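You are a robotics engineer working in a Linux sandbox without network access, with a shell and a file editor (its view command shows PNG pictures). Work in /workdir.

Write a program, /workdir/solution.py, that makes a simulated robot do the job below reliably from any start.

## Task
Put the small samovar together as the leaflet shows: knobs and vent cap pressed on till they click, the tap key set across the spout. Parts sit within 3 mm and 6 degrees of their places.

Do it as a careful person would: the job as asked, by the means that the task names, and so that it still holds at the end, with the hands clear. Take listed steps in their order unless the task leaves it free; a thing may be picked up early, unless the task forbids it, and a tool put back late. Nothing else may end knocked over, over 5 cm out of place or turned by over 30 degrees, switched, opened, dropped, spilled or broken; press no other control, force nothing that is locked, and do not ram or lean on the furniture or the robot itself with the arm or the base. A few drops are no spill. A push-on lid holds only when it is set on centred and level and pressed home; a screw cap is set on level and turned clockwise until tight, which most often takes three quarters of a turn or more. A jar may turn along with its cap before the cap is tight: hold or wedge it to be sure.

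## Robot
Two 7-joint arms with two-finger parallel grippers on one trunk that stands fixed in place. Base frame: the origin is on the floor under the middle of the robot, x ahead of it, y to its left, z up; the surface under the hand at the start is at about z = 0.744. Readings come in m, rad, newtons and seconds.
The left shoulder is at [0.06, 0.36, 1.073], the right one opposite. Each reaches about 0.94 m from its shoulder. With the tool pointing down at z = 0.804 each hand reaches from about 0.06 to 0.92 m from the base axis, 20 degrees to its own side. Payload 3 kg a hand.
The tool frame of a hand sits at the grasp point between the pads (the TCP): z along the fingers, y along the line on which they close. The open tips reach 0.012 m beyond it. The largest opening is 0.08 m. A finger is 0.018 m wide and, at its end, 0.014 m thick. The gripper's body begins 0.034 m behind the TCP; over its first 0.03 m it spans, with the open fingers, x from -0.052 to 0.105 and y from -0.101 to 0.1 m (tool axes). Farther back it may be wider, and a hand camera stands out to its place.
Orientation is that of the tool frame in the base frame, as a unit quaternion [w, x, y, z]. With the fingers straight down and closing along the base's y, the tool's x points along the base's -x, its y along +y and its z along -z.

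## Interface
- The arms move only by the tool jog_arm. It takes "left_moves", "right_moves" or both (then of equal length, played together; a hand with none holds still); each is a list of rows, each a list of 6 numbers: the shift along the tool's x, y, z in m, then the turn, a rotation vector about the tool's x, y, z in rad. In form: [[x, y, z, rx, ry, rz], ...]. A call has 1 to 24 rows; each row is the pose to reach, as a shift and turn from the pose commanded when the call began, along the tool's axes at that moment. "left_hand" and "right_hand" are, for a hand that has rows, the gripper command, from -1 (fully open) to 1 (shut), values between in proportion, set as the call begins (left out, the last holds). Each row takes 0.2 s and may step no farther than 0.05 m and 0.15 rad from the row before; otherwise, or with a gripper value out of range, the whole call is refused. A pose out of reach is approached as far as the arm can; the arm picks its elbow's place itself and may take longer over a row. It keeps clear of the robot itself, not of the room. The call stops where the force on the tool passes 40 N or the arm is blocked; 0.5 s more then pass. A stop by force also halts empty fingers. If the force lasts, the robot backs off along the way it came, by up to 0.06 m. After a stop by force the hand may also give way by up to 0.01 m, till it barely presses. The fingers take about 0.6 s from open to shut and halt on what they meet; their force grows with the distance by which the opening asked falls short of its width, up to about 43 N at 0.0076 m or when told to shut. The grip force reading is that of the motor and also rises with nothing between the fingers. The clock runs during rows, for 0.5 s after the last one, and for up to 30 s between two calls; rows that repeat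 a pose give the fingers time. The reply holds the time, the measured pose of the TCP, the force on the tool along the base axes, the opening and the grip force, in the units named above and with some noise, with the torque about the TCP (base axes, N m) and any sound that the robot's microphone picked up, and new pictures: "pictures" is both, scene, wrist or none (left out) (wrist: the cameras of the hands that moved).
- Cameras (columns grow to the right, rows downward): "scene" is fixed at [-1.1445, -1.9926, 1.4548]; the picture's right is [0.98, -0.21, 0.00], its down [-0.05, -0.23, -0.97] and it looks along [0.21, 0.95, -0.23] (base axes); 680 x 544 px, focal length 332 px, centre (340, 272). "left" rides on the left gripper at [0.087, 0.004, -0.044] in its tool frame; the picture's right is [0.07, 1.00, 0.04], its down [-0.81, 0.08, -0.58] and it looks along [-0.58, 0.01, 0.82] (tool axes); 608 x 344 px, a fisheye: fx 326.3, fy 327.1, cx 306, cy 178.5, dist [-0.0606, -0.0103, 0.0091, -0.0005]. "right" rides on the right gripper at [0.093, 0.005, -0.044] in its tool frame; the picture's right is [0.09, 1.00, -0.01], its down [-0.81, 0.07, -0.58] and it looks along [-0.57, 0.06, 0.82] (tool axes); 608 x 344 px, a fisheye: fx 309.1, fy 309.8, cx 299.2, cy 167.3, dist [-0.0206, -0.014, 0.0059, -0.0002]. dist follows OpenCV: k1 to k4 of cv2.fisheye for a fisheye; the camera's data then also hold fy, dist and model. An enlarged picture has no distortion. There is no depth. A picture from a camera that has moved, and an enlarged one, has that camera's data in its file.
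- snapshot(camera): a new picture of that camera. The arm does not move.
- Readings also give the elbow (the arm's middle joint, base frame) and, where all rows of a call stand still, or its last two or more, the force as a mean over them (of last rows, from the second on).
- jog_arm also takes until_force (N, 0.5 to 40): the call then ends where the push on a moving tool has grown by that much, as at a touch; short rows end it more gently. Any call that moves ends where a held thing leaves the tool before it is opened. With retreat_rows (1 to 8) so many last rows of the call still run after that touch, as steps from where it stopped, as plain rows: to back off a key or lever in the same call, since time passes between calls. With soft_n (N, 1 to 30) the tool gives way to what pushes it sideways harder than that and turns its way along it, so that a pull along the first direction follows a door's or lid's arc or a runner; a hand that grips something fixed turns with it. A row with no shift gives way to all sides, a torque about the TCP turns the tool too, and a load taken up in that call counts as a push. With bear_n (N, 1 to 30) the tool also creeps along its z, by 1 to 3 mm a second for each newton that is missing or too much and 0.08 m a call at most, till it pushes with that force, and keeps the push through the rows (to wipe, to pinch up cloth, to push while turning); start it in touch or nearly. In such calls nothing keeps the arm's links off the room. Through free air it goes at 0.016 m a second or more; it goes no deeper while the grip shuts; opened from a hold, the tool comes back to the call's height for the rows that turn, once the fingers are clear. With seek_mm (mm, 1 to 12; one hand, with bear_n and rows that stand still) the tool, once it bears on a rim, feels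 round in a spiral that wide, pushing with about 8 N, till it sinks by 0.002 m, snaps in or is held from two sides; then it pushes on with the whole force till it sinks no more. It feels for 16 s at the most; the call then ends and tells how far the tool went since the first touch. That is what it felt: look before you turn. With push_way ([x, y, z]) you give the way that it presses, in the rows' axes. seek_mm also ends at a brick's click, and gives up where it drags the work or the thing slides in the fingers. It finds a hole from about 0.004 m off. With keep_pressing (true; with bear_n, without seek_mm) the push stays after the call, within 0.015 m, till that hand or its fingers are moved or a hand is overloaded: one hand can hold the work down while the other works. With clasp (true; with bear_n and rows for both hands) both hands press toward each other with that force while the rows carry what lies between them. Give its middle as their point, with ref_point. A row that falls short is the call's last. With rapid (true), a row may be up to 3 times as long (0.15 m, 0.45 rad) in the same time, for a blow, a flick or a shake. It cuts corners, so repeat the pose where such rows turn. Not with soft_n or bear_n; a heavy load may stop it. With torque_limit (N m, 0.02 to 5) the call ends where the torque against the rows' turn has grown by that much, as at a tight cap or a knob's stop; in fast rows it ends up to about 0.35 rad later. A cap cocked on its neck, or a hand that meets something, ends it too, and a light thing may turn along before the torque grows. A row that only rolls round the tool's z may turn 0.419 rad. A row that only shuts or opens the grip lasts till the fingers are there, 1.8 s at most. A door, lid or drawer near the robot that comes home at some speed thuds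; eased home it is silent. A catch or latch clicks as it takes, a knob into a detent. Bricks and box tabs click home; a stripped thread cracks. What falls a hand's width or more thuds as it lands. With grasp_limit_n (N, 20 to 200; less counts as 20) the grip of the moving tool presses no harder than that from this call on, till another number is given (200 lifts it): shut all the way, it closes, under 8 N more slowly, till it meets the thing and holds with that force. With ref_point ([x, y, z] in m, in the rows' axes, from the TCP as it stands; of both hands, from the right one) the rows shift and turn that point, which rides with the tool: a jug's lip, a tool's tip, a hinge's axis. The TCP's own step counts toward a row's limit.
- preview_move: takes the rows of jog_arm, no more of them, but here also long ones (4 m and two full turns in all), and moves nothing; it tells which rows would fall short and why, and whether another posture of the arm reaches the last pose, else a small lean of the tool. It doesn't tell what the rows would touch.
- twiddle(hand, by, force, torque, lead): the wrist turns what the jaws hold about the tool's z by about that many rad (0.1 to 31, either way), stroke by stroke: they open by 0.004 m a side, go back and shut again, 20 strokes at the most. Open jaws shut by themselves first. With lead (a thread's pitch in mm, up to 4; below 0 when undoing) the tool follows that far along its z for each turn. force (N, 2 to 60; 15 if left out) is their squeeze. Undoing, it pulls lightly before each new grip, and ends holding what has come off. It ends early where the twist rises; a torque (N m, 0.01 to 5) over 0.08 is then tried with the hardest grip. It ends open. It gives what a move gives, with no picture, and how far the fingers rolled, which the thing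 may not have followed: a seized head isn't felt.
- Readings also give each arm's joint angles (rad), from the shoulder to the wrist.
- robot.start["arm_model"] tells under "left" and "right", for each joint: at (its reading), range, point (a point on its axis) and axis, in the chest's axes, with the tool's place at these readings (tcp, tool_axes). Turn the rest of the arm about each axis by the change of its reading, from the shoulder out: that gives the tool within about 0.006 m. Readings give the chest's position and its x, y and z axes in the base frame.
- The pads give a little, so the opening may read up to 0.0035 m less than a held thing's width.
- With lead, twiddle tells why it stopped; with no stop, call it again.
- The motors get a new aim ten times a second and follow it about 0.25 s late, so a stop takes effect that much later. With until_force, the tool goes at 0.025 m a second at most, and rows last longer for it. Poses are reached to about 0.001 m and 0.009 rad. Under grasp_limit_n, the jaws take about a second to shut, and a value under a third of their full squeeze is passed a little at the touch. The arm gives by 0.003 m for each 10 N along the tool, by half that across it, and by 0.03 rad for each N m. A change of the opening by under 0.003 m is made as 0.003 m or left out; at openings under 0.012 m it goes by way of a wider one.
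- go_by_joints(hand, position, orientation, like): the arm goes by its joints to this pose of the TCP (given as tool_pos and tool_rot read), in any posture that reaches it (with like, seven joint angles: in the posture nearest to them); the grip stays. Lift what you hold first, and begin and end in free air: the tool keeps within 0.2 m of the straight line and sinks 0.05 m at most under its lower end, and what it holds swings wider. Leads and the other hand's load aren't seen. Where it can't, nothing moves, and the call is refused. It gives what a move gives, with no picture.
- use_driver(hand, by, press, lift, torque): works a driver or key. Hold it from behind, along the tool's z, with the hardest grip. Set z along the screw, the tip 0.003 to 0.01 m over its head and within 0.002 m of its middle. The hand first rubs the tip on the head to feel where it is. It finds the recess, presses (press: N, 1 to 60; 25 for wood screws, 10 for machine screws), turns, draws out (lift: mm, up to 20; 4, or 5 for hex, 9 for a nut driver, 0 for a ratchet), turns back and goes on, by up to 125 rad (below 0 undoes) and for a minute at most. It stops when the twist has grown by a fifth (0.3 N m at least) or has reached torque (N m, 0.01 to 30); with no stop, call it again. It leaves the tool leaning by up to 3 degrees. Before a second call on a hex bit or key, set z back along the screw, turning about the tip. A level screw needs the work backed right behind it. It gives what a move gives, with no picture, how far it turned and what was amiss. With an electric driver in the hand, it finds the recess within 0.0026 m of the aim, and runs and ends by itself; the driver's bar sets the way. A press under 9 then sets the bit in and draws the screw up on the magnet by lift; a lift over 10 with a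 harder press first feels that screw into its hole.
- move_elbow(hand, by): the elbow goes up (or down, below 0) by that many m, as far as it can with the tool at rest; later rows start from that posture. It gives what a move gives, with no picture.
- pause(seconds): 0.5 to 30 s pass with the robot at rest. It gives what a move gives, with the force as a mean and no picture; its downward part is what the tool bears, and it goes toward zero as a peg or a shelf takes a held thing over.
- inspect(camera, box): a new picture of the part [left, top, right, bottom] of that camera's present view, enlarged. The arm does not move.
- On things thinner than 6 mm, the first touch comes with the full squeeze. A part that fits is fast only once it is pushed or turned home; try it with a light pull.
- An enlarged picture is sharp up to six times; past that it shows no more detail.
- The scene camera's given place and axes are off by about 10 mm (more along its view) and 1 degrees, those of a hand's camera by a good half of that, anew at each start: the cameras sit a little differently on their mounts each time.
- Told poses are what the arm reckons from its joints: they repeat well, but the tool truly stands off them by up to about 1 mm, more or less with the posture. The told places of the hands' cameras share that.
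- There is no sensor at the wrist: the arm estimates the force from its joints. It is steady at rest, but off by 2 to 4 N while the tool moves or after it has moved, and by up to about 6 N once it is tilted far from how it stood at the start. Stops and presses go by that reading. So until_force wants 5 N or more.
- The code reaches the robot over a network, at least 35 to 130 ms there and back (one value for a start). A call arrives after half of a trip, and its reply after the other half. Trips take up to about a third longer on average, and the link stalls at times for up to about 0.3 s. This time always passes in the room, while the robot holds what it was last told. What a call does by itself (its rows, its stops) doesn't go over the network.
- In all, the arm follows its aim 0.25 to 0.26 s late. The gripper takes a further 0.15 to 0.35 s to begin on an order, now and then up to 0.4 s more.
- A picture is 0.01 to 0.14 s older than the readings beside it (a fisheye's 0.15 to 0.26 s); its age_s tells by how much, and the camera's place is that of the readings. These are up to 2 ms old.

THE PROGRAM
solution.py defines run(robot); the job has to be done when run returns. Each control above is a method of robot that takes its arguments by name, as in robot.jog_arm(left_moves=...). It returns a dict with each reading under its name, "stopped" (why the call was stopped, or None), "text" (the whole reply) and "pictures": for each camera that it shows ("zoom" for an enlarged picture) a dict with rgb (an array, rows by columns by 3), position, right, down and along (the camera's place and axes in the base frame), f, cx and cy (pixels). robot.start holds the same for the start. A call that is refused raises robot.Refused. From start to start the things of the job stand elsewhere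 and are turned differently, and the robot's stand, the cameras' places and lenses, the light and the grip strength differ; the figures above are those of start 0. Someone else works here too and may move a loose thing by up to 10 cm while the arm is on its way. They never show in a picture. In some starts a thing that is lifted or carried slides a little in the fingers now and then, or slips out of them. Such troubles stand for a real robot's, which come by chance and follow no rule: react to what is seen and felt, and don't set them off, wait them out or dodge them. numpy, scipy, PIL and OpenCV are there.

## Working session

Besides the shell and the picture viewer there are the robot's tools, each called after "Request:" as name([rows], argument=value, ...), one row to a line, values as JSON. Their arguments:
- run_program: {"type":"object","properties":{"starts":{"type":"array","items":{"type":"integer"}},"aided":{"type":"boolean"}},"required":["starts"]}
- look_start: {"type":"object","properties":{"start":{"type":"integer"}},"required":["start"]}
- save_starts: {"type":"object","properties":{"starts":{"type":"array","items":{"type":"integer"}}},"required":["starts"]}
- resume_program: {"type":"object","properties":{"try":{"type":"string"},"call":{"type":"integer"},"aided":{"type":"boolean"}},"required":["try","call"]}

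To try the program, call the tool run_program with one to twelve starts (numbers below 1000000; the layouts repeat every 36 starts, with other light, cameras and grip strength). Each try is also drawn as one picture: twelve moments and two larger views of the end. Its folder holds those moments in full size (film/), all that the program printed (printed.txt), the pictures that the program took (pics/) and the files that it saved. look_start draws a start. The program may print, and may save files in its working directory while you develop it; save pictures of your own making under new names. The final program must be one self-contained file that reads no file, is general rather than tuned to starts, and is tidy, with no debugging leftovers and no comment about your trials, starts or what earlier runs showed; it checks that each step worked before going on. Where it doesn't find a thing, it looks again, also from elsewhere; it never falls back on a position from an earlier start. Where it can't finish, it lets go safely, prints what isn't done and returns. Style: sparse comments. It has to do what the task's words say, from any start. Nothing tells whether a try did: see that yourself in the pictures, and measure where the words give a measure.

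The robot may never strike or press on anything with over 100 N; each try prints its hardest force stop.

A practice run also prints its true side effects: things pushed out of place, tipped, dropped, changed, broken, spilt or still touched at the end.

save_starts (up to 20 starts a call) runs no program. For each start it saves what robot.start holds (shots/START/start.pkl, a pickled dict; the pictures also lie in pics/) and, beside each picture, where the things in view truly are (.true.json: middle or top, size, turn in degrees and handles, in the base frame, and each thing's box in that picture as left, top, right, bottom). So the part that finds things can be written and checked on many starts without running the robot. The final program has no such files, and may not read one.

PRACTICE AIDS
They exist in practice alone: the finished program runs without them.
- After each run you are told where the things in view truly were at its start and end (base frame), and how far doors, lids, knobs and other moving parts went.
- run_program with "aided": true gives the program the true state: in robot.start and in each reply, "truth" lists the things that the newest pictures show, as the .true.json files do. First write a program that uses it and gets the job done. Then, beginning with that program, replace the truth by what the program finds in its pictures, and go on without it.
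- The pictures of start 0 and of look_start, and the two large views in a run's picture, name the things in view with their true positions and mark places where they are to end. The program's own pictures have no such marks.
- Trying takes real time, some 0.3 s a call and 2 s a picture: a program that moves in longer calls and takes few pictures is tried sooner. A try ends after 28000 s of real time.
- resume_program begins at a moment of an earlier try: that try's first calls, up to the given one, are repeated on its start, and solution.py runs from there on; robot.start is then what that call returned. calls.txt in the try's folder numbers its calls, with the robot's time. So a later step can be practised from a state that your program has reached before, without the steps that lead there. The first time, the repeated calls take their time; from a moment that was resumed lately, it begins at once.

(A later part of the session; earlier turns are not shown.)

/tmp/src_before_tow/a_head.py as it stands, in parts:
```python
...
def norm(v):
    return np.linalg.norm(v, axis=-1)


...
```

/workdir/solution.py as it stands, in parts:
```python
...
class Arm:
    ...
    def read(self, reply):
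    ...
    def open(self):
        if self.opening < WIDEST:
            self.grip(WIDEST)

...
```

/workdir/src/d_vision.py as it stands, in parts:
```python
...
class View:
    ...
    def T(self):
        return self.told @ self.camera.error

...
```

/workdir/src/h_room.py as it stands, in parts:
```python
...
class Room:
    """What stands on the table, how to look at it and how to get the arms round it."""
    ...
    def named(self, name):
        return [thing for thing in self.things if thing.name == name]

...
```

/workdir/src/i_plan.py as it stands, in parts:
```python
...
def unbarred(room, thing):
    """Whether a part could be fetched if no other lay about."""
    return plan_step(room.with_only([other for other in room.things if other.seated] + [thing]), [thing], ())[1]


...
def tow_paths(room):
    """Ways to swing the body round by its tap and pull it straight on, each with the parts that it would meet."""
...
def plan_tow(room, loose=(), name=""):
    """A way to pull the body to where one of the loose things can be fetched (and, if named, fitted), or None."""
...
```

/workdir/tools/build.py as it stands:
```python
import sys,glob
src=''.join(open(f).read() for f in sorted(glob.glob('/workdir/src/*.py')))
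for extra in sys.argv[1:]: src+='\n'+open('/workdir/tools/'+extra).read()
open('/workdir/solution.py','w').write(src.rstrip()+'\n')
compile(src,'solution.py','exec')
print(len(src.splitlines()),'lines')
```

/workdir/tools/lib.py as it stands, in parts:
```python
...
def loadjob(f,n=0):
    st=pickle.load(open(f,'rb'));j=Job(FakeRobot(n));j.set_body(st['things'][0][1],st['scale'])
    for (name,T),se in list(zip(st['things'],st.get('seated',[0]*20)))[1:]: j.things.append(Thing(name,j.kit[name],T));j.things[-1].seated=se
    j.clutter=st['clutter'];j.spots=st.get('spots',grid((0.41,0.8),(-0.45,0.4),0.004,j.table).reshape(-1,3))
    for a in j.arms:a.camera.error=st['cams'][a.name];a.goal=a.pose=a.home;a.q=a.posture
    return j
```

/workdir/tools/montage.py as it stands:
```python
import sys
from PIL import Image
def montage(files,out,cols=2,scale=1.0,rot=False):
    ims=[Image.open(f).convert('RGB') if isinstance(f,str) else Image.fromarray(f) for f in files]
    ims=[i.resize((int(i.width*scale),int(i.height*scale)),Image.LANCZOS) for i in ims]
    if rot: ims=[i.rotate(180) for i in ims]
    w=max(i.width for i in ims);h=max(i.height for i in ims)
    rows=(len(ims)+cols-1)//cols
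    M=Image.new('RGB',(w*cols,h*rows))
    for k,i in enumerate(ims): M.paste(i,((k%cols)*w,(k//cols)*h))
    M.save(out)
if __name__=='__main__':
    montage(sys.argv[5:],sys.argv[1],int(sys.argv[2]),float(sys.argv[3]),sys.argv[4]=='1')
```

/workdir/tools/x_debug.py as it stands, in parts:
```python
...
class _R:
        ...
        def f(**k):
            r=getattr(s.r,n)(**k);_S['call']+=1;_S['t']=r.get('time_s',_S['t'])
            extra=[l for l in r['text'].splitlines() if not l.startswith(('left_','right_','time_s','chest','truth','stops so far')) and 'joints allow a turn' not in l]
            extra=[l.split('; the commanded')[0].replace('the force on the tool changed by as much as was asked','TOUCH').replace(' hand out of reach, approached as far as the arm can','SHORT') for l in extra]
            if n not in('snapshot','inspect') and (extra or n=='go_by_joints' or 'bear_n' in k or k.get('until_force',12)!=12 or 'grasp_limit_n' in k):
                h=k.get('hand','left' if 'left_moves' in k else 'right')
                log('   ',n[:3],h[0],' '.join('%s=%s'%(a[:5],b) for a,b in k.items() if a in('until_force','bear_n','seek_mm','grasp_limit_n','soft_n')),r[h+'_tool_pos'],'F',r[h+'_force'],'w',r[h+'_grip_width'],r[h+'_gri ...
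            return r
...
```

Request:
run_program(starts=[37,45,49,50,38,40,44,51], aided=true)

```text
start 37: the program ran to its end; ended at 945 s after 467 calls; force stops 0; side effects: none; picture: runs/032_start37/film.png
truly, at the start (base frame, m): trefoil tap key middle [0.633, -0.156, 0.777], turned 146.0 degrees; charcoal basket middle [0.481, 0.071, 0.781], turned -19.0 degrees; samovar lid ring middle [0.636, 0.422, 0.764], turned -124.0 degrees; chimney damper middle [0.493, 0.327, 0.762], turned 98.0 degrees; pierced crown middle [0.755, -0.313, 0.781], turned -123.0 degrees; black lid knob middle [0.747, -0.124, 0.759], turned -164.0 degrees; black lid knob middle [0.514, -0.173, 0.759], turned 102.0 degrees; copper vent cap middle [0.716, 0.262, 0.757], turned 27.0 degrees; samovar body middle [0.72, 0.04, 0.861], turned -55.0 degrees
truly, at the end (base frame, m): trefoil tap key middle [0.652, -0.009, 0.855], turned -55.0 degrees; charcoal basket middle [0.75, 0.061, 0.953], turned -14.0 degrees; samovar lid ring middle [0.75, 0.061, 0.941], turned -55.0 degrees; chimney damper middle [0.75, 0.061, 0.991], turned 82.0 degrees; pierced crown middle [0.75, 0.062, 0.971], turned -87.0 degrees; black lid knob middle [0.777, 0.022, 0.95], turned -85.0 degrees; black lid knob middle [0.722, 0.101, 0.95], turned 95.0 degrees; copper vent cap middle [0.71, 0.034, 0.947], turned 77.0 degrees
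key: it is not in the fingers
key: it is not in the fingers
basket: something is in the way over its seat
damper: it is not in the fingers
The samovar is put together.

start 45: the program ran to its end; ended at 981 s after 482 calls; force stops 0; side effects: none; picture: runs/032_start45/film.png
truly, at the start (base frame, m): trefoil tap key middle [0.469, -0.236, 0.762], turned -170.0 degrees; charcoal basket middle [0.524, 0.017, 0.765], turned 146.0 degrees; samovar lid ring middle [0.665, 0.257, 0.75], turned 56.0 degrees; chimney damper middle [0.6, 0.14, 0.748], turned 150.0 degrees; pierced crown middle [0.823, -0.38, 0.765], turned 87.0 degrees; black lid knob middle [0.765, -0.187, 0.744], turned -172.0 degrees; black lid knob middle [0.551, 0.317, 0.744], turned 44.0 degrees; copper vent cap middle [0.492, -0.071, 0.743], turned -104.0 degrees; samovar body middle [0.752, -0.005, 0.838], turned -106.0 degrees; small samovar leaflet middle [0.91, 0.356, 0.873], turned -80.0 degrees
truly, at the end (base frame, m): trefoil tap key middle [0.678, 0.016, 0.833], turned -105.0 degrees; charcoal basket middle [0.785, -0.014, 0.922], turned 131.0 degrees; samovar lid ring middle [0.785, -0.014, 0.91], turned -105.0 degrees; chimney damper middle [0.786, -0.014, 0.956], turned 120.0 degrees; pierced crown middle [0.786, -0.015, 0.938], turned 117.0 degrees; black lid knob middle [0.797, 0.028, 0.919], turned 94.0 degrees; black lid knob middle [0.774, -0.057, 0.919], turned -63.0 degrees; copper vent cap middle [0.743, -0.003, 0.916], turned -88.0 degrees
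key: it is not in the fingers
lid: it is not in the fingers
knob: it is not in the fingers
The samovar is put together.

start 49: the program ran to its end; ended at 1640 s after 815 calls; force stops 0; side effects: none; picture: runs/032_start49/film.png
truly, at the start (base frame, m): trefoil tap key middle [0.715, -0.279, 0.768], turned 153.0 degrees; charcoal basket middle [0.716, 0.06, 0.771], turned 119.0 degrees; samovar lid ring middle [0.708, 0.212, 0.755], turned 22.0 degrees; chimney damper middle [0.501, 0.107, 0.754], turned 150.0 degrees; pierced crown middle [0.705, -0.491, 0.771], turned -174.0 degrees; black lid knob middle [0.527, -0.283, 0.75], turned 88.0 degrees; black lid knob middle [0.491, -0.111, 0.75], turned -3.0 degrees; copper vent cap middle [0.58, 0.135, 0.749], turned 80.0 degrees; samovar body middle [0.731, -0.139, 0.844], turned -61.0 degrees; small samovar leaflet middle [0.952, 0.25, 0.873], turned -81.0 degrees
truly, at the end (base frame, m): trefoil tap key middle [0.649, -0.137, 0.839], turned 104.0 degrees; charcoal basket middle [0.757, -0.11, 0.929], turned 41.0 degrees; samovar lid ring middle [0.757, -0.111, 0.917], turned -77.0 degrees; chimney damper middle [0.757, -0.111, 0.963], turned 136.0 degrees; pierced crown middle [0.757, -0.11, 0.945], turned -146.0 degrees; black lid knob middle [0.767, -0.153, 0.926], turned -91.0 degrees; black lid knob middle [0.746, -0.068, 0.926], turned -163.0 degrees; copper vent cap middle [0.714, -0.12, 0.923], turned 42.0 degrees
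key: it is not in the fingers
key: it is not in the fingers
basket: it is not in the fingers
basket: it is not to be seen
lid: it is not in the fingers
lid: it is no longer where it was
knob: it is not in the fingers
damper: it is not in the fingers
The samovar is put together.

start 50: the program ran to its end; ended at 1435 s after 606 calls; force stops 0; side effects: none; picture: runs/032_start50/film.png
truly, at the start (base frame, m): trefoil tap key middle [0.694, -0.248, 0.776], turned 43.0 degrees; charcoal basket middle [0.733, 0.341, 0.78], turned -114.0 degrees; samovar lid ring middle [0.687, 0.176, 0.762], turned -80.0 degrees; chimney damper middle [0.721, -0.298, 0.76], turned 144.0 degrees; pierced crown middle [0.841, -0.325, 0.78], turned -57.0 degrees; black lid knob middle [0.381, 0.082, 0.756], turned 9.0 degrees; black lid knob middle [0.51, -0.105, 0.756], turned 15.0 degrees; copper vent cap middle [0.582, 0.224, 0.755], turned -107.0 degrees; samovar body middle [0.655, -0.057, 0.862], turned -83.0 degrees
truly, at the end (base frame, m): trefoil tap key middle [0.438, 0.125, 0.856], turned -117.0 degrees; charcoal basket middle [0.549, 0.069, 0.958], turned -144.0 degrees; samovar lid ring middle [0.55, 0.069, 0.944], turned -116.0 degrees; chimney damper middle [0.549, 0.068, 0.996], turned -172.0 degrees; pierced crown middle [0.551, 0.07, 0.976], turned -8.0 degrees; black lid knob middle [0.572, 0.114, 0.955], turned 45.0 degrees; black lid knob middle [0.528, 0.024, 0.955], turned -59.0 degrees; copper vent cap middle [0.506, 0.091, 0.951], turned -89.0 degrees
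key: it is not in the fingers
key: it is not to be seen
lid: it is no longer where it was
lid: it is not in the fingers
damper: something is in the way over its seat
The samovar is put together.

start 38: the program ran to its end; ended at 1544 s after 655 calls; force stops 0; side effects: none; picture: runs/032_start38/film.png
truly, at the start (base frame, m): trefoil tap key middle [0.714, -0.233, 0.774], turned -89.0 degrees; charcoal basket middle [0.423, 0.017, 0.777], turned -121.0 degrees; samovar lid ring middle [0.654, 0.219, 0.761], turned -60.0 degrees; chimney damper middle [0.462, 0.205, 0.759], turned -7.0 degrees; pierced crown middle [0.874, -0.276, 0.777], turned -52.0 degrees; black lid knob middle [0.608, -0.259, 0.756], turned 122.0 degrees; black lid knob middle [0.393, -0.122, 0.756], turned -116.0 degrees; copper vent cap middle [0.677, 0.332, 0.755], turned -132.0 degrees; samovar body middle [0.696, -0.074, 0.852], turned -38.0 degrees; small samovar leaflet middle [0.877, 0.338, 0.884], turned -86.0 degrees
truly, at the end (base frame, m): trefoil tap key middle [0.648, -0.135, 0.846], turned -38.0 degrees; samovar lid ring middle [0.654, 0.219, 0.761], turned -60.0 degrees; chimney damper middle [0.462, 0.205, 0.759], turned -7.0 degrees; pierced crown middle [0.874, -0.276, 0.777], turned -52.0 degrees; black lid knob middle [0.608, -0.259, 0.756], turned 122.0 degrees; black lid knob middle [0.393, -0.122, 0.756], turned -116.0 degrees; copper vent cap middle [0.677, 0.332, 0.755], turned -132.0 degrees
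basket: it is no longer where it was
basket: it is not in the fingers
basket: it is not to be seen
basket: it is not to be seen
basket: it is not to be seen
basket: it is not to be seen
basket: it is not to be seen
basket: it is not to be seen
basket: it is not to be seen
basket: it is not to be seen
Stopped: the basket could not be fitted. Not done: basket, lid, knob, knob, cap, damper, crown.

start 40: the program ran to its end; ended at 726 s after 355 calls; force stops 0; side effects: none; picture: runs/032_start40/film.png
truly, at the start (base frame, m): trefoil tap key middle [0.875, -0.176, 0.765], turned 165.0 degrees; charcoal basket middle [0.467, 0.202, 0.768], turned 118.0 degrees; samovar lid ring middle [0.52, 0.371, 0.752], turned -12.0 degrees; chimney damper middle [0.702, -0.259, 0.75], turned -38.0 degrees; pierced crown middle [0.556, -0.141, 0.768], turned -170.0 degrees; black lid knob middle [0.612, 0.451, 0.746], turned 47.0 degrees; black lid knob middle [0.436, 0.155, 0.746], turned -109.0 degrees; copper vent cap middle [0.428, -0.183, 0.745], turned 34.0 degrees; samovar body middle [0.627, 0.122, 0.846], turned -38.0 degrees; small samovar leaflet middle [0.899, 0.382, 0.88], turned -82.0 degrees
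truly, at the end (base frame, m): trefoil tap key middle [0.577, 0.059, 0.84], turned 141.0 degrees; charcoal basket middle [0.649, 0.151, 0.935], turned 125.0 degrees; samovar lid ring middle [0.649, 0.15, 0.923], turned -37.0 degrees; chimney damper middle [0.648, 0.151, 0.972], turned -15.0 degrees; pierced crown middle [0.649, 0.149, 0.952], turned -152.0 degrees; black lid knob middle [0.611, 0.178, 0.933], turned 127.0 degrees; black lid knob middle [0.686, 0.122, 0.933], turned -67.0 degrees; copper vent cap middle [0.62, 0.113, 0.929], turned 34.0 degrees
lid: it is not in the fingers
cap: it is not in the fingers
crown: something is in the way over its seat
The samovar is put together.

start 44: the program ran to its end; ended at 794 s after 398 calls; force stops 0; side effects: none; picture: runs/032_start44/film.png
truly, at the start (base frame, m): trefoil tap key middle [0.787, -0.193, 0.772], turned 51.0 degrees; charcoal basket middle [0.516, -0.044, 0.775], turned -102.0 degrees; samovar lid ring middle [0.696, 0.253, 0.758], turned -153.0 degrees; chimney damper middle [0.531, 0.173, 0.756], turned 134.0 degrees; pierced crown middle [0.882, -0.239, 0.775], turned -165.0 degrees; black lid knob middle [0.745, 0.376, 0.753], turned -123.0 degrees; black lid knob middle [0.609, -0.193, 0.753], turned 98.0 degrees; copper vent cap middle [0.551, -0.217, 0.751], turned -20.0 degrees; samovar body middle [0.664, 0.041, 0.856], turned -136.0 degrees
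truly, at the end (base frame, m): trefoil tap key middle [0.605, 0.103, 0.851], turned 44.0 degrees; charcoal basket middle [0.689, 0.014, 0.95], turned -102.0 degrees; samovar lid ring middle [0.69, 0.014, 0.937], turned -136.0 degrees; chimney damper middle [0.689, 0.015, 0.988], turned 100.0 degrees; pierced crown middle [0.69, 0.014, 0.968], turned -150.0 degrees; black lid knob middle [0.725, 0.049, 0.947], turned 67.0 degrees; black lid knob middle [0.655, -0.02, 0.947], turned -136.0 degrees; copper vent cap middle [0.656, 0.049, 0.943], turned -4.0 degrees
lid: it is not in the fingers
knob: something is in the way over its seat
damper: it is not in the fingers
crown: something is in the way over its seat
The samovar is put together.

start 51: the program ran to its end; ended at 1074 s after 502 calls; force stops 0; side effects: none; picture: runs/032_start51/film.png
truly, at the start (base frame, m): trefoil tap key middle [0.789, -0.334, 0.767], turned 149.0 degrees; charcoal basket middle [0.755, -0.223, 0.771], turned -108.0 degrees; samovar lid ring middle [0.715, 0.327, 0.753], turned 11.0 degrees; chimney damper middle [0.537, -0.016, 0.751], turned 153.0 degrees; pierced crown middle [0.48, 0.219, 0.771], turned 102.0 degrees; black lid knob middle [0.811, 0.085, 0.748], turned -99.0 degrees; black lid knob middle [0.399, -0.006, 0.748], turned 110.0 degrees; copper vent cap middle [0.595, -0.14, 0.746], turned -127.0 degrees; samovar body middle [0.687, 0.012, 0.852], turned -91.0 degrees
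truly, at the end (base frame, m): trefoil tap key middle [0.578, -0.179, 0.846], turned 133.0 degrees; charcoal basket middle [0.669, -0.095, 0.945], turned -98.0 degrees; samovar lid ring middle [0.669, -0.095, 0.932], turned -47.0 degrees; chimney damper middle [0.67, -0.095, 0.983], turned 151.0 degrees; pierced crown middle [0.669, -0.095, 0.963], turned 71.0 degrees; black lid knob middle [0.702, -0.131, 0.942], turned -74.0 degrees; black lid knob middle [0.635, -0.06, 0.942], turned 119.0 degrees; copper vent cap middle [0.633, -0.129, 0.939], turned -123.0 degrees
body: it is not in the fingers
basket: it is not in the fingers
basket: it is no longer where it was
lid: it is not in the fingers
The samovar is put together.
```

```bash
cd /workdir; grep -v "go_ \|None None" runs/032_start38/log.txt | sed 's/F \[[^]]*\]//' | cut -c1-170 | sed -n '/fit key/,$p' | head -28; echo; for s in 49 50 51; do echo == $s; grep -B7 -A1 "tow_body" runs/032_start$s/log.txt | grep -v "go_ \|None None" | sed 's/F \[[^]]*\]//' | cut -c1-140; done
```

```text
[109 263s] fit key 
[109 263s]   plan basket [0.4233 0.0166 0.7773] -> [ 0.7176 -0.0469  0.9079] False left cost 0.7 lean 10/10 1.0s
[117 287s]   fit005 pick basket sup 0.00 d=[  3.9 -10.2   0. ] r=[-0.  0.  0.]
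[117 287s] fit FAILED it is no longer where it was
[121 296s]   fit006 search_seats basket sup 0.28 d=[-0.3 -0.1  3.4] r=[-0.2 -0.   0. ]
[121 296s] search_seats basket False
[145 337s]   fit007 follow_body body sup 0.80 d=[-0.3  0.   0. ] r=[-0.  0. 20.]
[145 337s] follow_body True lid [np.float64(-21.5)]
[151 351s] identify basket 0.84 [ 0.3935 -0.0796  0.7773] tilt 0
[151 351s] take_stock body 1.00 lid 0.87 crown 0.85 damper 0.87 knob 0.82 knob 0.81 cap 0.86 key 1.00 basket 0.84
[151 351s]   plan basket [ 0.3935 -0.0796  0.7773] -> [ 0.7173 -0.0469  0.9079] False left cost 0.7 lean 10/10 1.1s
[158 377s]   fit008 pick basket sup 0.82 d=[-0.7 -1.3 -0. ] r=[-0.  0.  0.]
[158 377s] identify basket 0.82 [ 0.3928 -0.0809  0.7773] tilt 0
[163 384s]     jog l grasp=45 [0.3928, -0.0801, 0.8099]  w 0.0313 42.2 
[163 384s] INJECT basket 26
[167 394s] DROPPED [0.6714, -0.0503, 1.0318]
[168 395s] fit FAILED it is not in the fingers
[172 399s]   fit009 search_seats basket sup 0.27 d=[-0.4  0.3 -1. ] r=[ 1.2  0.5 -0. ]
[172 399s] search_seats basket False
[197 441s]   fit010 follow_body body sup 0.80 d=[-0.   0.5  0. ] r=[-0.  0. 20.]
[197 441s] follow_body True lid [np.float64(-21.5)]
[219 511s] take_stock body 1.00 lid 0.87 crown 0.85 damper 0.87 knob 0.82 knob 0.81 cap 0.86 key 1.00
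[219 511s] fit FAILED it is not to be seen
[223 524s]   fit011 search_seats basket sup 0.29 d=[-0.1 -0.1  2.9] r=[ 0.1 -0.2  0. ]
[223 524s] search_seats basket False
[247 566s]   fit012 follow_body body sup 0.82 d=[-0.   0.1  0. ] r=[ 0.  0. 20.]
[247 566s] follow_body True lid [np.float64(-21.5)]
[280 662s] take_stock body 1.00 lid 0.87 crown 0.85 damper 0.87 knob 0.82 knob 0.81 cap 0.86 key 1.00

== 49
[136 305s] take_stock body 1.00 lid 0.87 crown 0.82 damper 0.90 basket 0.84 knob 0.85 knob 0.88 cap 0.84 key 0.83
[136 305s]   plan key [ 0.6681 -0.2632  0.7485] -> [ 0.5894 -0.008   0.7528] False right cost 1.7 lean 10/10 1.2s
[140 338s]     jog r grasp=45 [0.6652, -0.1752, 0.8274]  w 0.021 29.9 
[147 349s]   fit004 follow_body body sup 0.83 d=[-2.2  6.7  0. ] r=[ 0.   0.  24.5]
[147 349s] follow_body True lid [np.float64(98.5)]
[147 349s] tow_body 
[147 349s]   plan key [ 0.6681 -0.2632  0.7485] -> [ 0.5894 -0.008   0.7528] False right cost 2.5 lean 5/5 1.3s
== 50
[217 557s] identify key 0.82 [ 0.6526 -0.1379  0.7557] tilt 99
[217 557s] take_stock body 1.00 lid 0.80 crown 0.87 damper 0.90 basket 0.78 knob 0.84 knob 0.83 cap 0.86 key 0.82
[217 557s]   plan key [ 0.6526 -0.1379  0.7557] -> [0.4219 0.1345 0.8274] False right cost 6.7 lean 25/75 0.5s
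[223 607s]     jog r grasp=45 [0.5723, -0.0682, 0.845]  w 0.0236 34.4 
[230 624s]   fit006 follow_body body sup 0.80 d=[22.3  2.3 -0. ] r=[-0.   0.  26.5]
[230 624s] follow_body True lid [np.float64(35.5)]
[230 624s] tow_body 
[230 624s]   plan key [ 0.6526 -0.1379  0.7557] -> [0.4372 0.1244 0.8274] False right cost 7.6 lean 25/75 0.8s
== 51
[85 193s] take_stock body 1.00 lid 0.87 crown 0.73 damper 0.90 basket 0.81 key 0.82 knob 0.82 cap 0.91 knob 0.83
[89 231s]   fit001 pick cap sup 0.89 d=[-0.3  0.3  0. ] r=[ 0. -0. -0.]
[89 231s] identify cap 0.89 [ 0.5953 -0.1402  0.7455] tilt 0
[92 236s]     jog r grasp=45 [0.5953, -0.1406, 0.753]  w 0.0168 28.8 
[92 236s] INJECT cap 34
[94 240s]     jog r  [0.4084, -0.1209, 0.7746]  w 0.0 21.1 stopped in row 12 (right hand): the held thing left the tool
[95 241s] tow_body FAILED it is not in the fingers
[98 249s] DROPPED [0.373, -0.3103, 0.9238]
--
[123 294s] follow_body True lid [np.float64(101.7)]
[129 306s] identify cap 0.90 [ 0.4472 -0.1253  0.7455] tilt 0
[129 306s] take_stock body 1.00 lid 0.87 crown 0.73 damper 0.90 basket 0.81 key 0.82 knob 0.82 knob 0.83 cap 0.90
[133 343s]     jog r grasp=45 [0.6056, 0.0127, 0.8341]  w 0.0232 28.7 
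[140 357s]   fit003 follow_body body sup 0.81 d=[16.7 -2.8  0. ] r=[-0.  -0.  13.6]
[140 357s] follow_body True lid [np.float64(58.1)]
[140 357s] tow_body 
[140 357s]   plan key [ 0.7892 -0.3351  0.7662] -> [ 0.5791 -0.1789  0.8167] False right cost 0.8 lean 20/20 0.3s
```

```bash
cd /workdir; python tools/build.py; python - <<'EOF'
import ast,re,collections
s=open('/workdir/solution.py').read();t=ast.parse(s)
words=collections.Counter(re.findall(r'[A-Za-z_]\w*',s))
for n in ast.walk(t):
    if isinstance(n,(ast.FunctionDef,ast.ClassDef)) and words[n.name]<2: print('unused',n.name)
    if isinstance(n,ast.Attribute) and isinstance(n.ctx,ast.Store) and words[n.attr]<2: print('attr',n.attr)
    if isinstance(n,ast.FunctionDef):
        st={x.id for x in ast.walk(n) if isinstance(x,ast.Name) and isinstance(x.ctx,ast.Store)}|{a.arg for a in n.args.args}
        ld={x.id for x in ast.walk(n) if isinstance(x,ast.Name) and isinstance(x.ctx,ast.Load)}
        if st-ld-{'_','self'}: print(n.name,st-ld-{'_','self'})
for n in t.body:
    if isinstance(n,ast.Assign):
        for x in n.targets:
            if isinstance(x,ast.Name) and words[x.id]<2: print('const',x.id)
print([i+1 for i,l in enumerate(s.splitlines()) if len(l)>120])
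EOF
python -m pyflakes solution.py 2>&1 | head -3; python -m pycodestyle --max-line-length=120 solution.py 2>&1 | head -3
```

```text
2179 lines
[]
python3.13: No module named pyflakes
python3.13: No module named pycodestyle
```

```bash
cd /workdir; python tools/build.py x_debug.py; cat > tools/check.py <<'EOF'
"""Reads a pasted 'truly, at the end' line from a run folder, if stored."""
EOF
ls runs/032_start40; cat runs/032_start40/printed.txt; rm tools/check.py
```

```text
2257 lines
calls.txt
end.pkl
film
film.png
fit001.jpg
fit002.jpg
fit003.jpg
fit004.jpg
fit005.jpg
fit006.jpg
fit007.jpg
fit008.jpg
fit009.jpg
fit010.jpg
fit011.jpg
fit012.jpg
fit013.jpg
fit014.jpg
fit015.jpg
fit016.jpg
fit017.jpg
fit018.jpg
fit019.jpg
fit020.jpg
fit021.jpg
fit022.jpg
fit023.jpg
fit024.jpg
fit025.jpg
fit026.jpg
fit027.jpg
fit028.jpg
fit029.jpg
fit030.jpg
fit031.jpg
fit032.jpg
fit033.jpg
log.txt
pics
printed.txt
solution.py
state.pkl
state197.pkl
state90.pkl
lid: it is not in the fingers
cap: it is not in the fingers
crown: something is in the way over its seat
The samovar is put together.
```

Request:
run_program(starts=[72,73,74,75,76,77,78,79], aided=true)

```text
start 72: the simulator could not run this start; take another

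start 73: the simulator could not run this start; take another

start 74: the simulator could not run this start; take another

start 75: the simulator could not run this start; take another

start 76: the simulator could not run this start; take another

start 77: the simulator could not run this start; take another

start 78: the simulator could not run this start; take another

start 79: the simulator could not run this start; take another
```

```bash
cd /workdir; free -m; df -h /workdir /tmp | cat; ls runs | tail -10; ps aux --sort=-rss | head -5 | cut -c1-160
```

```text
               total        used        free      shared  buff/cache   available
Mem:            3984         363        3372          13         489        3621
Swap:              0           0           0
Filesystem      Size  Used Avail Use% Mounted on
/dev/vda        252G  5.0G   77G   7% /
/dev/vda        252G  5.0G   77G   7% /
032_start50
032_start51
033_start72
033_start73
033_start74
033_start75
033_start76
033_start77
033_start78
033_start79
USER       PID %CPU %MEM    VSZ   RSS TTY      STAT START   TIME COMMAND
root         1  0.3  0.3  67428 14980 ?        S<Ll 09:11   2:15 /process_api --firecracker-init --addr 0.0.0.0:2024 --max-ws-buffer-size 32768 --block-local-co
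agent    32401  0.0  0.1   7112  4224 ?        R    19:12   0:00 ps aux --sort=-rss
agent      449  0.0  0.0   6280  3728 ?        Ss   09:11   0:00 bash /dev/fd/3
```

Request:
run_program(starts=[80], aided=true)

```text
start 80: the program ran to its end; ended at 681 s after 344 calls; force stops 0; side effects: none; picture: runs/034_start80/film.png
truly, at the start (base frame, m): trefoil tap key middle [0.787, -0.193, 0.772], turned 51.0 degrees; charcoal basket middle [0.516, -0.044, 0.775], turned -102.0 degrees; samovar lid ring middle [0.696, 0.253, 0.758], turned -153.0 degrees; chimney damper middle [0.531, 0.173, 0.756], turned 134.0 degrees; pierced crown middle [0.882, -0.239, 0.775], turned -165.0 degrees; black lid knob middle [0.745, 0.376, 0.753], turned -123.0 degrees; black lid knob middle [0.609, -0.193, 0.753], turned 98.0 degrees; copper vent cap middle [0.551, -0.217, 0.751], turned -20.0 degrees; samovar body middle [0.664, 0.041, 0.856], turned -136.0 degrees
truly, at the end (base frame, m): trefoil tap key middle [0.605, 0.102, 0.851], turned 44.0 degrees; charcoal basket middle [0.69, 0.014, 0.95], turned -104.0 degrees; samovar lid ring middle [0.691, 0.014, 0.937], turned -137.0 degrees; chimney damper middle [0.691, 0.013, 0.988], turned 103.0 degrees; pierced crown middle [0.692, 0.014, 0.968], turned -149.0 degrees; black lid knob middle [0.726, 0.048, 0.947], turned 73.0 degrees; black lid knob middle [0.655, -0.019, 0.947], turned -92.0 degrees; copper vent cap middle [0.657, 0.05, 0.943], turned -30.0 degrees
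cap: it is no longer where it was
The samovar is put together.
```

```bash
cd /workdir; for s in 72 73 79; do ls runs/033_start$s | head -5; ls runs/033_start$s | wc -l; tail -2 runs/033_start$s/log.txt | cut -c1-200; done
```

```text
fit001.jpg
log.txt
pics
printed.txt
solution.py
7
[84 168s] identify key 0.77 [ 0.7954 -0.496   0.7713] tilt 0
[87 174s]     jog r grasp=45 [0.7944, -0.4964, 0.7802] F [0.7, -1.1, -0.4] w 0.0308 35.0 
log.txt
pics
printed.txt
solution.py
4
[80 159s] identify knob 0.79 [ 0.7466 -0.1243  0.7587] tilt 90
[85 176s] identify cap 0.87 [0.7157 0.2621 0.7572] tilt 0
log.txt
pics
printed.txt
solution.py
state.pkl
6
[95 215s] take_stock body 1.00 lid 0.84 crown 0.80 damper 0.84 basket 0.80 knob 0.77 cap 0.81 key 0.77 knob 0.72
[95 215s]   plan key [ 0.6745 -0.3196  0.7719] -> [0.6464 0.126  0.8211] False right cost 0.9 lean 20/20 0.2s
```

Request:
run_program(starts=[108,109,110,111,112,113], aided=true)

```text
start 108: the program ran to its end; ended at 695 s after 358 calls; force stops 0; side effects: none; picture: runs/035_start108/film.png
truly, at the start (base frame, m): trefoil tap key middle [0.796, -0.496, 0.771], turned -53.0 degrees; charcoal basket middle [0.571, -0.002, 0.774], turned -59.0 degrees; samovar lid ring middle [0.765, -0.013, 0.758], turned 3.0 degrees; chimney damper middle [0.543, -0.197, 0.756], turned 40.0 degrees; pierced crown middle [0.612, -0.411, 0.774], turned -124.0 degrees; black lid knob middle [0.547, -0.253, 0.752], turned -168.0 degrees; black lid knob middle [0.789, -0.421, 0.752], turned 161.0 degrees; copper vent cap middle [0.498, -0.344, 0.751], turned 36.0 degrees; samovar body middle [0.732, -0.232, 0.85], turned -115.0 degrees
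truly, at the end (base frame, m): trefoil tap key middle [0.66, -0.199, 0.845], turned -115.0 degrees; charcoal basket middle [0.764, -0.248, 0.938], turned -85.0 degrees; samovar lid ring middle [0.765, -0.247, 0.926], turned -115.0 degrees; chimney damper middle [0.764, -0.247, 0.974], turned 34.0 degrees; pierced crown middle [0.765, -0.247, 0.955], turned -118.0 degrees; black lid knob middle [0.746, -0.289, 0.935], turned -89.0 degrees; black lid knob middle [0.784, -0.206, 0.935], turned 99.0 degrees; copper vent cap middle [0.723, -0.228, 0.932], turned 33.0 degrees
basket: it is no longer where it was
cap: it is not in the fingers
The samovar is put together.

start 109: the program ran to its end; ended at 610 s after 307 calls; force stops 0; side effects: none; picture: runs/035_start109/film.png
truly, at the start (base frame, m): trefoil tap key middle [0.633, -0.156, 0.777], turned 146.0 degrees; charcoal basket middle [0.481, 0.071, 0.781], turned -19.0 degrees; samovar lid ring middle [0.636, 0.422, 0.764], turned -124.0 degrees; chimney damper middle [0.493, 0.327, 0.762], turned 98.0 degrees; pierced crown middle [0.755, -0.313, 0.781], turned -123.0 degrees; black lid knob middle [0.747, -0.124, 0.759], turned -164.0 degrees; black lid knob middle [0.514, -0.173, 0.759], turned 102.0 degrees; copper vent cap middle [0.716, 0.262, 0.757], turned 27.0 degrees; samovar body middle [0.72, 0.04, 0.861], turned -55.0 degrees
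truly, at the end (base frame, m): trefoil tap key middle [0.651, -0.007, 0.855], turned -56.0 degrees; charcoal basket middle [0.75, 0.061, 0.953], turned -7.0 degrees; samovar lid ring middle [0.751, 0.062, 0.941], turned -56.0 degrees; chimney damper middle [0.75, 0.061, 0.991], turned 73.0 degrees; pierced crown middle [0.75, 0.062, 0.971], turned -88.0 degrees; black lid knob middle [0.778, 0.022, 0.95], turned -86.0 degrees; black lid knob middle [0.724, 0.102, 0.95], turned 100.0 degrees; copper vent cap middle [0.711, 0.035, 0.947], turned 77.0 degrees
The samovar is put together.

start 110: the program ran to its end; ended at 719 s after 336 calls; force stops 0; side effects: none; picture: runs/035_start110/film.png
truly, at the start (base frame, m): trefoil tap key middle [0.714, -0.232, 0.774], turned -89.0 degrees; charcoal basket middle [0.423, 0.017, 0.777], turned -121.0 degrees; samovar lid ring middle [0.654, 0.22, 0.761], turned -60.0 degrees; chimney damper middle [0.462, 0.205, 0.759], turned -7.0 degrees; pierced crown middle [0.875, -0.275, 0.777], turned -52.0 degrees; black lid knob middle [0.608, -0.259, 0.756], turned 122.0 degrees; black lid knob middle [0.393, -0.122, 0.756], turned -116.0 degrees; copper vent cap middle [0.677, 0.333, 0.755], turned -132.0 degrees; samovar body middle [0.696, -0.074, 0.852], turned -38.0 degrees; small samovar leaflet middle [0.877, 0.338, 0.884], turned -86.0 degrees
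truly, at the end (base frame, m): trefoil tap key middle [0.648, -0.135, 0.846], turned -38.0 degrees; charcoal basket middle [0.718, -0.047, 0.938], turned -98.0 degrees; samovar lid ring middle [0.718, -0.047, 0.926], turned -37.0 degrees; chimney damper middle [0.719, -0.047, 0.972], turned -45.0 degrees; pierced crown middle [0.718, -0.048, 0.954], turned -29.0 degrees; black lid knob middle [0.753, -0.075, 0.935], turned -68.0 degrees; black lid knob middle [0.682, -0.02, 0.935], turned 113.0 degrees; copper vent cap middle [0.69, -0.083, 0.931], turned -110.0 degrees
lid: it is no longer where it was
The samovar is put together.

start 111: the program ran to its end; ended at 1087 s after 491 calls; force stops 0; side effects: none; picture: runs/035_start111/film.png
truly, at the start (base frame, m): trefoil tap key middle [0.653, -0.3, 0.773], turned 12.0 degrees; charcoal basket middle [0.462, -0.051, 0.777], turned -36.0 degrees; samovar lid ring middle [0.694, 0.275, 0.759], turned 162.0 degrees; chimney damper middle [0.883, -0.102, 0.757], turned 6.0 degrees; pierced crown middle [0.609, 0.199, 0.777], turned 89.0 degrees; black lid knob middle [0.703, -0.322, 0.753], turned 104.0 degrees; black lid knob middle [0.596, 0.319, 0.753], turned 40.0 degrees; copper vent cap middle [0.495, 0.3, 0.752], turned 137.0 degrees; samovar body middle [0.656, -0.127, 0.859], turned -49.0 degrees
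truly, at the end (base frame, m): trefoil tap key middle [0.438, 0.121, 0.853], turned -126.0 degrees; charcoal basket middle [0.539, 0.049, 0.954], turned -101.0 degrees; samovar lid ring middle [0.54, 0.049, 0.941], turned -125.0 degrees; chimney damper middle [0.538, 0.048, 0.992], turned -66.0 degrees; pierced crown middle [0.54, 0.048, 0.972], turned 114.0 degrees; black lid knob middle [0.511, 0.008, 0.951], turned -171.0 degrees; black lid knob middle [0.568, 0.089, 0.951], turned 70.0 degrees; copper vent cap middle [0.499, 0.077, 0.947], turned 69.0 degrees
body: no way was found to fetch it
body: no way was found to fetch it
body: no way was found to fetch it
cap: it is no longer where it was
damper: no way was found to fetch it
key: it has shifted
The samovar is put together.

start 112: the program ran to its end; ended at 813 s after 396 calls; force stops 0; side effects: none; picture: runs/035_start112/film.png
truly, at the start (base frame, m): trefoil tap key middle [0.875, -0.177, 0.765], turned 165.0 degrees; charcoal basket middle [0.467, 0.202, 0.768], turned 118.0 degrees; samovar lid ring middle [0.52, 0.371, 0.752], turned -12.0 degrees; chimney damper middle [0.702, -0.259, 0.75], turned -38.0 degrees; pierced crown middle [0.556, -0.141, 0.768], turned -170.0 degrees; black lid knob middle [0.612, 0.451, 0.746], turned 47.0 degrees; black lid knob middle [0.436, 0.155, 0.746], turned -109.0 degrees; copper vent cap middle [0.428, -0.183, 0.745], turned 34.0 degrees; samovar body middle [0.627, 0.122, 0.846], turned -38.0 degrees; small samovar leaflet middle [0.899, 0.382, 0.88], turned -82.0 degrees
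truly, at the end (base frame, m): trefoil tap key middle [0.577, 0.058, 0.84], turned 142.0 degrees; charcoal basket middle [0.649, 0.15, 0.935], turned 120.0 degrees; samovar lid ring middle [0.65, 0.15, 0.923], turned -38.0 degrees; chimney damper middle [0.649, 0.15, 0.972], turned -16.0 degrees; pierced crown middle [0.65, 0.15, 0.952], turned -153.0 degrees; black lid knob middle [0.613, 0.179, 0.933], turned 127.0 degrees; black lid knob middle [0.687, 0.121, 0.933], turned -57.0 degrees; copper vent cap middle [0.621, 0.114, 0.929], turned 45.0 degrees
basket: it is no longer where it was
cap: it is not in the fingers
The samovar is put together.

start 113: the program ran to its end; ended at 677 s after 342 calls; force stops 0; side effects: none; picture: runs/035_start113/film.png
truly, at the start (base frame, m): trefoil tap key middle [0.707, -0.187, 0.777], turned 34.0 degrees; charcoal basket middle [0.621, -0.192, 0.781], turned 3.0 degrees; samovar lid ring middle [0.583, 0.205, 0.764], turned -65.0 degrees; chimney damper middle [0.716, 0.303, 0.762], turned -103.0 degrees; pierced crown middle [0.541, 0.063, 0.781], turned -101.0 degrees; black lid knob middle [0.568, -0.311, 0.758], turned -24.0 degrees; black lid knob middle [0.674, -0.095, 0.758], turned 29.0 degrees; copper vent cap middle [0.764, 0.214, 0.757], turned -124.0 degrees; samovar body middle [0.707, 0.023, 0.862], turned -49.0 degrees
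truly, at the end (base frame, m): trefoil tap key middle [0.644, -0.033, 0.856], turned -48.0 degrees; charcoal basket middle [0.735, 0.047, 0.955], turned 29.0 degrees; samovar lid ring middle [0.735, 0.048, 0.942], turned -49.0 degrees; chimney damper middle [0.735, 0.047, 0.993], turned -121.0 degrees; pierced crown middle [0.735, 0.047, 0.973], turned -90.0 degrees; black lid knob middle [0.703, 0.085, 0.952], turned 164.0 degrees; black lid knob middle [0.767, 0.012, 0.952], turned 29.0 degrees; copper vent cap middle [0.699, 0.016, 0.948], turned -25.0 degrees
knob: it is no longer where it was
The samovar is put together.
```

```bash
cd /workdir; grep -v "go_ \|None None\|search_seats\|look_at\|identify\|until=7\|press" runs/035_start111/log.txt | sed 's/F \[[^]]*\]//' | cut -c1-140 | head -80
```

```text
[101 230s] take_stock body 1.00 lid 0.88 crown 0.84 basket 0.87 cap 0.86 knob 0.87 knob 0.84 key 0.80 damper 0.91
[101 230s] tow_body FAILED no way was found to fetch it
[125 303s]   fit001 follow_body body sup 0.83 d=[ 0.3 -0.   0. ] r=[-0. -0. 20.]
[125 303s] follow_body True lid [np.float64(-148.3)]
[125 303s] take_stock body 1.00 lid 0.88 crown 0.84 basket 0.87 cap 0.86 knob 0.87 knob 0.84 key 0.80 damper 0.91
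[125 303s] tow_body FAILED no way was found to fetch it
[149 372s]   fit002 follow_body body sup 0.82 d=[-0.4 -0.2 -0. ] r=[-0. -0. 20.]
[149 372s] follow_body True lid [np.float64(-148.3)]
[149 372s] take_stock body 1.00 lid 0.88 crown 0.84 basket 0.87 cap 0.86 knob 0.87 knob 0.84 key 0.80 damper 0.91
[149 372s] tow_body FAILED no way was found to fetch it
[174 443s]   fit003 follow_body body sup 0.84 d=[ 0.2  0.  -0. ] r=[-0. -0. 20.]
[174 443s] follow_body True lid [np.float64(-148.3)]
[174 443s] take_stock body 1.00 lid 0.88 crown 0.84 basket 0.87 cap 0.86 knob 0.87 knob 0.84 key 0.80 damper 0.91
[174 443s]   plan key [ 0.6529 -0.3     0.7728] -> [ 0.5897 -0.1835  0.824 ] False right cost 1.1 lean 20/20 0.3s
[179 457s]   fit004 pick key sup 0.81 d=[-0.2 -0.2  0. ] r=[-0.   0.  -0.5]
[182 464s]     jog r grasp=45 [0.653, -0.301, 0.7813]  w 0.0335 39.6 
[196 482s] fit key 
[196 482s]   plan basket [ 0.462  -0.0515  0.7765] -> [ 0.6842 -0.1024  0.9213] False left cost 0.6 lean 10/10 0.9s
[203 503s]   fit008 pick basket sup 0.83 d=[-0.  -0.1  0. ] r=[ 0. -0. -0.]
[207 509s]     jog l grasp=45 [0.4621, -0.0516, 0.8124]  w 0.0348 40.1 
[218 526s] fit basket 
[218 526s]   plan lid [0.6935 0.2746 0.7591] -> [ 0.684  -0.1022  0.9255] False left cost 2.1 lean 10/10 1.1s
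[222 535s]   fit012 pick lid sup 0.75 d=[-0.1  0.6  0. ] r=[-0.   0.   0.1]
[225 542s]     jog l grasp=45 [0.6935, 0.2753, 0.7799]  w 0.0459 39.8 
[240 567s] fit lid 
[240 567s]   plan knob [0.596  0.3184 0.7533] -> [ 0.6518 -0.0646  0.9393] False left cost 5.5 lean 45/45 6.1s
[245 587s]   fit016 pick knob sup 0.88 d=[ 0.8  0.4 -0. ] r=[-0.   0.  -0.1]
[249 592s]     jog l grasp=45 [0.6004, 0.3224, 0.759]  w 0.0181 40.1 
[264 619s]     jog l  [0.6476, -0.0614, 0.956]  w 0.0181 40.0 heard: snap
[267 623s] fit knob 
[267 623s]   plan knob [ 0.7025 -0.3223  0.7533] -> [ 0.7161 -0.1401  0.9393] False right cost 7.9 lean 20/70 1.5s
[274 646s]   fit018 pick knob sup 0.87 d=[-0.2  0.   0. ] r=[-0.  -0.  -0.1]
[277 651s]     jog r grasp=45 [0.7016, -0.3185, 0.7595]  w 0.0181 40.1 
[290 670s]     jog r  [0.7158, -0.1457, 0.9549]  w 0.0181 40.2 heard: snap
[293 674s] fit knob 
[293 674s]   plan cap [0.4944 0.2993 0.7518] -> [ 0.6462 -0.1345  0.9395] False right cost 1.4 lean 10/10 1.1s
[299 693s]   fit020 pick cap sup 0.00 d=[0. 0. 0.] r=[0. 0. 0.]
[299 693s] fit FAILED it is no longer where it was
[329 750s]   fit022 follow_body body sup 0.79 d=[ 0.2 -0.3  0. ] r=[-0.  -0.  19.9]
[329 750s] follow_body True lid [np.float64(0.0)]
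[336 768s] take_stock body 1.00 lid 1.00 crown 0.84 basket 1.00 knob 1.00 knob 1.00 key 1.00 damper 0.91 cap 0.92
[336 768s]   plan cap [0.5483 0.2318 0.7518] -> [ 0.6464 -0.1348  0.9395] False right cost 1.9 lean 20/20 1.1s
[343 790s]   fit023 pick cap sup 0.88 d=[-1.  -0.1 -0. ] r=[ 0. -0.  0.]
[346 795s]     jog r grasp=45 [0.5462, 0.2312, 0.7613]  w 0.0167 40.3 
[362 817s]     jog r  [0.6449, -0.1358, 0.9565]  w 0.0167 40.1 heard: snap
[365 821s] fit cap 
[365 821s] tow_body FAILED no way was found to fetch it
[365 821s] fit FAILED no way was found to fetch it
[392 872s]   fit026 follow_body body sup 0.76 d=[ 0.  -0.1 -0. ] r=[-0.  0. 20.]
[392 872s] follow_body True lid [np.float64(0.6)]
[392 872s] take_stock body 1.00 lid 1.00 crown 0.84 basket 1.00 knob 1.00 knob 1.00 key 1.00 damper 0.91 cap 1.00
[392 872s]   plan damper [ 0.8831 -0.1022  0.757 ] -> [ 0.54   -0.148   0.7438] True right cost 8.8 lean 30/30 5.8s
[396 898s]     jog r grasp=45 [0.5918, -0.1812, 0.8621]  w 0.0332 40.4 
[405 921s]   fit027 follow_body body sup 0.63 d=[10.   2.3 -0. ] r=[-0.   0.  23.8]
[405 921s] follow_body True lid [np.float64(0.8)]
[405 921s] tow_body 
[405 921s]   plan damper [ 0.8831 -0.1022  0.757 ] -> [ 0.544  -0.156   0.7438] True right cost 6.0 lean 20/20 5.9s
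[412 943s]   fit028 pick damper sup 0.89 d=[-0.   0.1  0. ] r=[ 0. -0. -0.]
[415 949s]     jog r grasp=45 [0.8839, -0.1026, 0.7779]  w 0.0127 39.8 
[424 964s]   plan damper [ 0.5438 -0.1546  0.757 ] -> [0.5396 0.0482 0.9802] False right cost 0.2 lean 0/0 2.2s
[428 971s]   fit029 pick damper sup 0.91 d=[-0.2 -0.4  0. ] r=[ 0. -0. -0.]
[431 976s]     jog r grasp=45 [0.5434, -0.1549, 0.7699]  w 0.0127 39.9 
[442 992s] fit damper 
[442 992s]   plan crown [0.6089 0.1986 0.7766] -> [0.5395 0.0497 0.9388] False left cost 0.6 lean 20/20 1.0s
[450 1015s]   fit033 pick crown sup 0.71 d=[-0.2 -0.6  0. ] r=[-0.  0. -0.]
[455 1022s]     jog l grasp=45 [0.6081, 0.1985, 0.8052]  w 0.0608 40.0 
[469 1042s] fit crown 
[473 1047s]   fit037 follow_body body sup 0.76 d=[-0.  0.  0.] r=[-0.   0.  19.9]
[473 1047s] follow_body True lid [np.float64(0.5)]
[474 1047s]   plan key [0.4386 0.1214 0.8518] -> [0.4387 0.1215 0.8241] False left cost 1.6 lean 20/20 0.3s
[478 1056s]   fit039 pick key sup 0.62 d=[ 2.2 -1.1  0. ] r=[ 0.  -0.  -1.4]
[478 1056s] fit FAILED it has shifted
[478 1056s]   plan key [0.4384 0.122  0.8536] -> [0.4387 0.1215 0.8241] False left cost 1.5 lean 20/20 0.3s
[482 1069s]   fit040 pick key sup 0.75 d=[-0.2 -0.3  0. ] r=[ 0.  -0.   0.4]
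[485 1075s]     jog l grasp=45 [0.4376, 0.1225, 0.8618]  w 0.0335 39.9 
[488 1080s] swivel 
[490 1081s] fit key 
[491 1087s] maxrss 419 cpu 291
```

```bash
cd /workdir/tools; cat > t40.py <<'EOF'
from lib import *
import lib
j=loadjob(f'../runs/{sys.argv[1]}/state.pkl')
for n in('roomy','knobs_can_go_on','plan_step'):
    def w(f,n=n):
        def g(*a,**k):
            r=f(*a,**k)
            if sys._getframe(1).f_code.co_name=='plan_tow':print(n,bool(r[1]) if n=='plan_step' else r,(a[0].body.T[:2,3] if n!='roomy' else ''),end='; ')
            return r
        return g
    setattr(lib,n,w(getattr(lib,n)))
r0=Room.route
def route(s,*a,**k):
    r=r0(s,*a,**k)
    if sys._getframe(1).f_code.co_name=='plan_tow':print('route',bool(r),end='; ')
    return r
Room.route=route
for t in j.things[1:]:
    if not unbarred(j,t):
        print(t.name,'barred');print(len(list(tow_paths(j))));tow=plan_tow(j,[t]);print(tow and (tow.path[-1][:2,3],[b.name for b in tow.blockers]))
EOF
OMP_NUM_THREADS=1 python t40.py 035_start111 | cut -c1-2500
```

```text
damper barred
70
roomy True ; route True; knobs_can_go_on True [0.5819 0.0431]; plan_step False [0.5819 0.0431]; roomy True ; route True; knobs_can_go_on True [0.5559 0.0735]; plan_step False [0.5559 0.0735]; roomy True ; route True; knobs_can_go_on True [0.4985 0.0719]; plan_step False [0.4985 0.0719]; roomy True ; route True; knobs_can_go_on True [0.5294 0.0465]; plan_step False [0.5294 0.0465]; roomy True ; route True; knobs_can_go_on True [0.6079 0.0128]; plan_step False [0.6079 0.0128]; roomy True ; route True; knobs_can_go_on True [0.5603 0.0211]; plan_step False [0.5603 0.0211]; roomy True ; route True; knobs_can_go_on True [0.5299 0.1039]; plan_step False [0.5299 0.1039]; roomy True ; route True; knobs_can_go_on True [ 0.5912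 -0.0043]; plan_step False [ 0.5912 -0.0043]; roomy True ; route True; knobs_can_go_on True [ 0.634  -0.0176]; plan_step False [ 0.634  -0.0176]; roomy True ; route True; knobs_can_go_on True [ 0.6221 -0.0297]; plan_step False [ 0.6221 -0.0297]; None
```

```bash
cd /workdir/tools; cat t27.py; ls ../runs/035_start111/*.pkl; cat > t41.py <<'EOF'
from lib import *
for f in sorted(glob.glob(f'../runs/{sys.argv[1]}/*.pkl')):
    j=loadjob(f);t=j.named('damper')[0]
    hi=j.clutter[j.clutter[:,2]>j.table+0.075];lo=j.clutter[j.clutter[:,2]<j.table+0.075]
    d=norm((lo-t.middle)[:,:2])
    print(f[-12:],'leaflet y',hi[:,1].min().round(3),hi[:,1].max().round(3),'x',hi[:,0].min().round(3),'nearest low',lo[d.argmin()],d.min().round(3))
EOF
python t41.py 035_start111
```

```text
from lib import *
ims=[]
for f in sys.argv[1:]:
    j=loadjob(f if '/' in f else f'/workdir/tools/states/{f}/state.pkl')
    if '/' not in f:j.survey(survey(int(f),cams={a.name:a.camera for a in j.arms}))
    im=np.full((500,700,3),255,np.uint8)
    def px(X): return np.c_[350-X[:,1]*500,500-(X[:,0]-0.15)*500].astype(int)
    for q,z in zip(px(j.clutter),j.clutter[:,2]-j.table): cv2.circle(im,tuple(q),1,(255,int(min(255,z*700)),0),-1)
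    for t in j.things:
        for q in px(t.cloud): cv2.circle(im,tuple(q),0,(0,0,200),-1)
        cv2.putText(im,t.name,tuple(px(t.middle[None])[0]),0,0.4,(0,0,0))
    cv2.putText(im,f,(5,15),0,0.5,(0,0,0))
    ims.append(im)
while len(ims)%2: ims.append(0*ims[0])
Image.fromarray(np.concatenate([np.concatenate(ims[k:k+2],1) for k in range(0,len(ims),2)])).save('/workdir/view/a.png')
../runs/035_start111/end.pkl
../runs/035_start111/state.pkl
../runs/035_start111/state101.pkl
../runs/035_start111/state125.pkl
../runs/035_start111/state149.pkl
../runs/035_start111/state174.pkl
../runs/035_start111/state336.pkl
../runs/035_start111/state392.pkl
t111/end.pkl leaflet y -0.08 0.368 x 0.886 nearest low [0.58   0.172  0.7488] 0.131
11/state.pkl leaflet y -0.092 0.367 x 0.884 nearest low [ 0.8838 -0.0888  0.7438] 0.013
state101.pkl leaflet y -0.092 0.367 x 0.884 nearest low [ 0.8838 -0.0888  0.7438] 0.013
state125.pkl leaflet y -0.092 0.367 x 0.883 nearest low [ 0.883  -0.0888  0.7438] 0.013
state149.pkl leaflet y -0.084 0.372 x 0.886 nearest low [ 0.8856 -0.084   0.7838] 0.018
state174.pkl leaflet y -0.076 0.364 x 0.89 nearest low [ 0.8844 -0.076   0.8138] 0.026
state336.pkl leaflet y -0.084 0.364 x 0.886 nearest low [ 0.8856 -0.084   0.7838] 0.018
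state392.pkl leaflet y -0.08 0.368 x 0.886 nearest low [ 0.8856 -0.08    0.7838] 0.022
```

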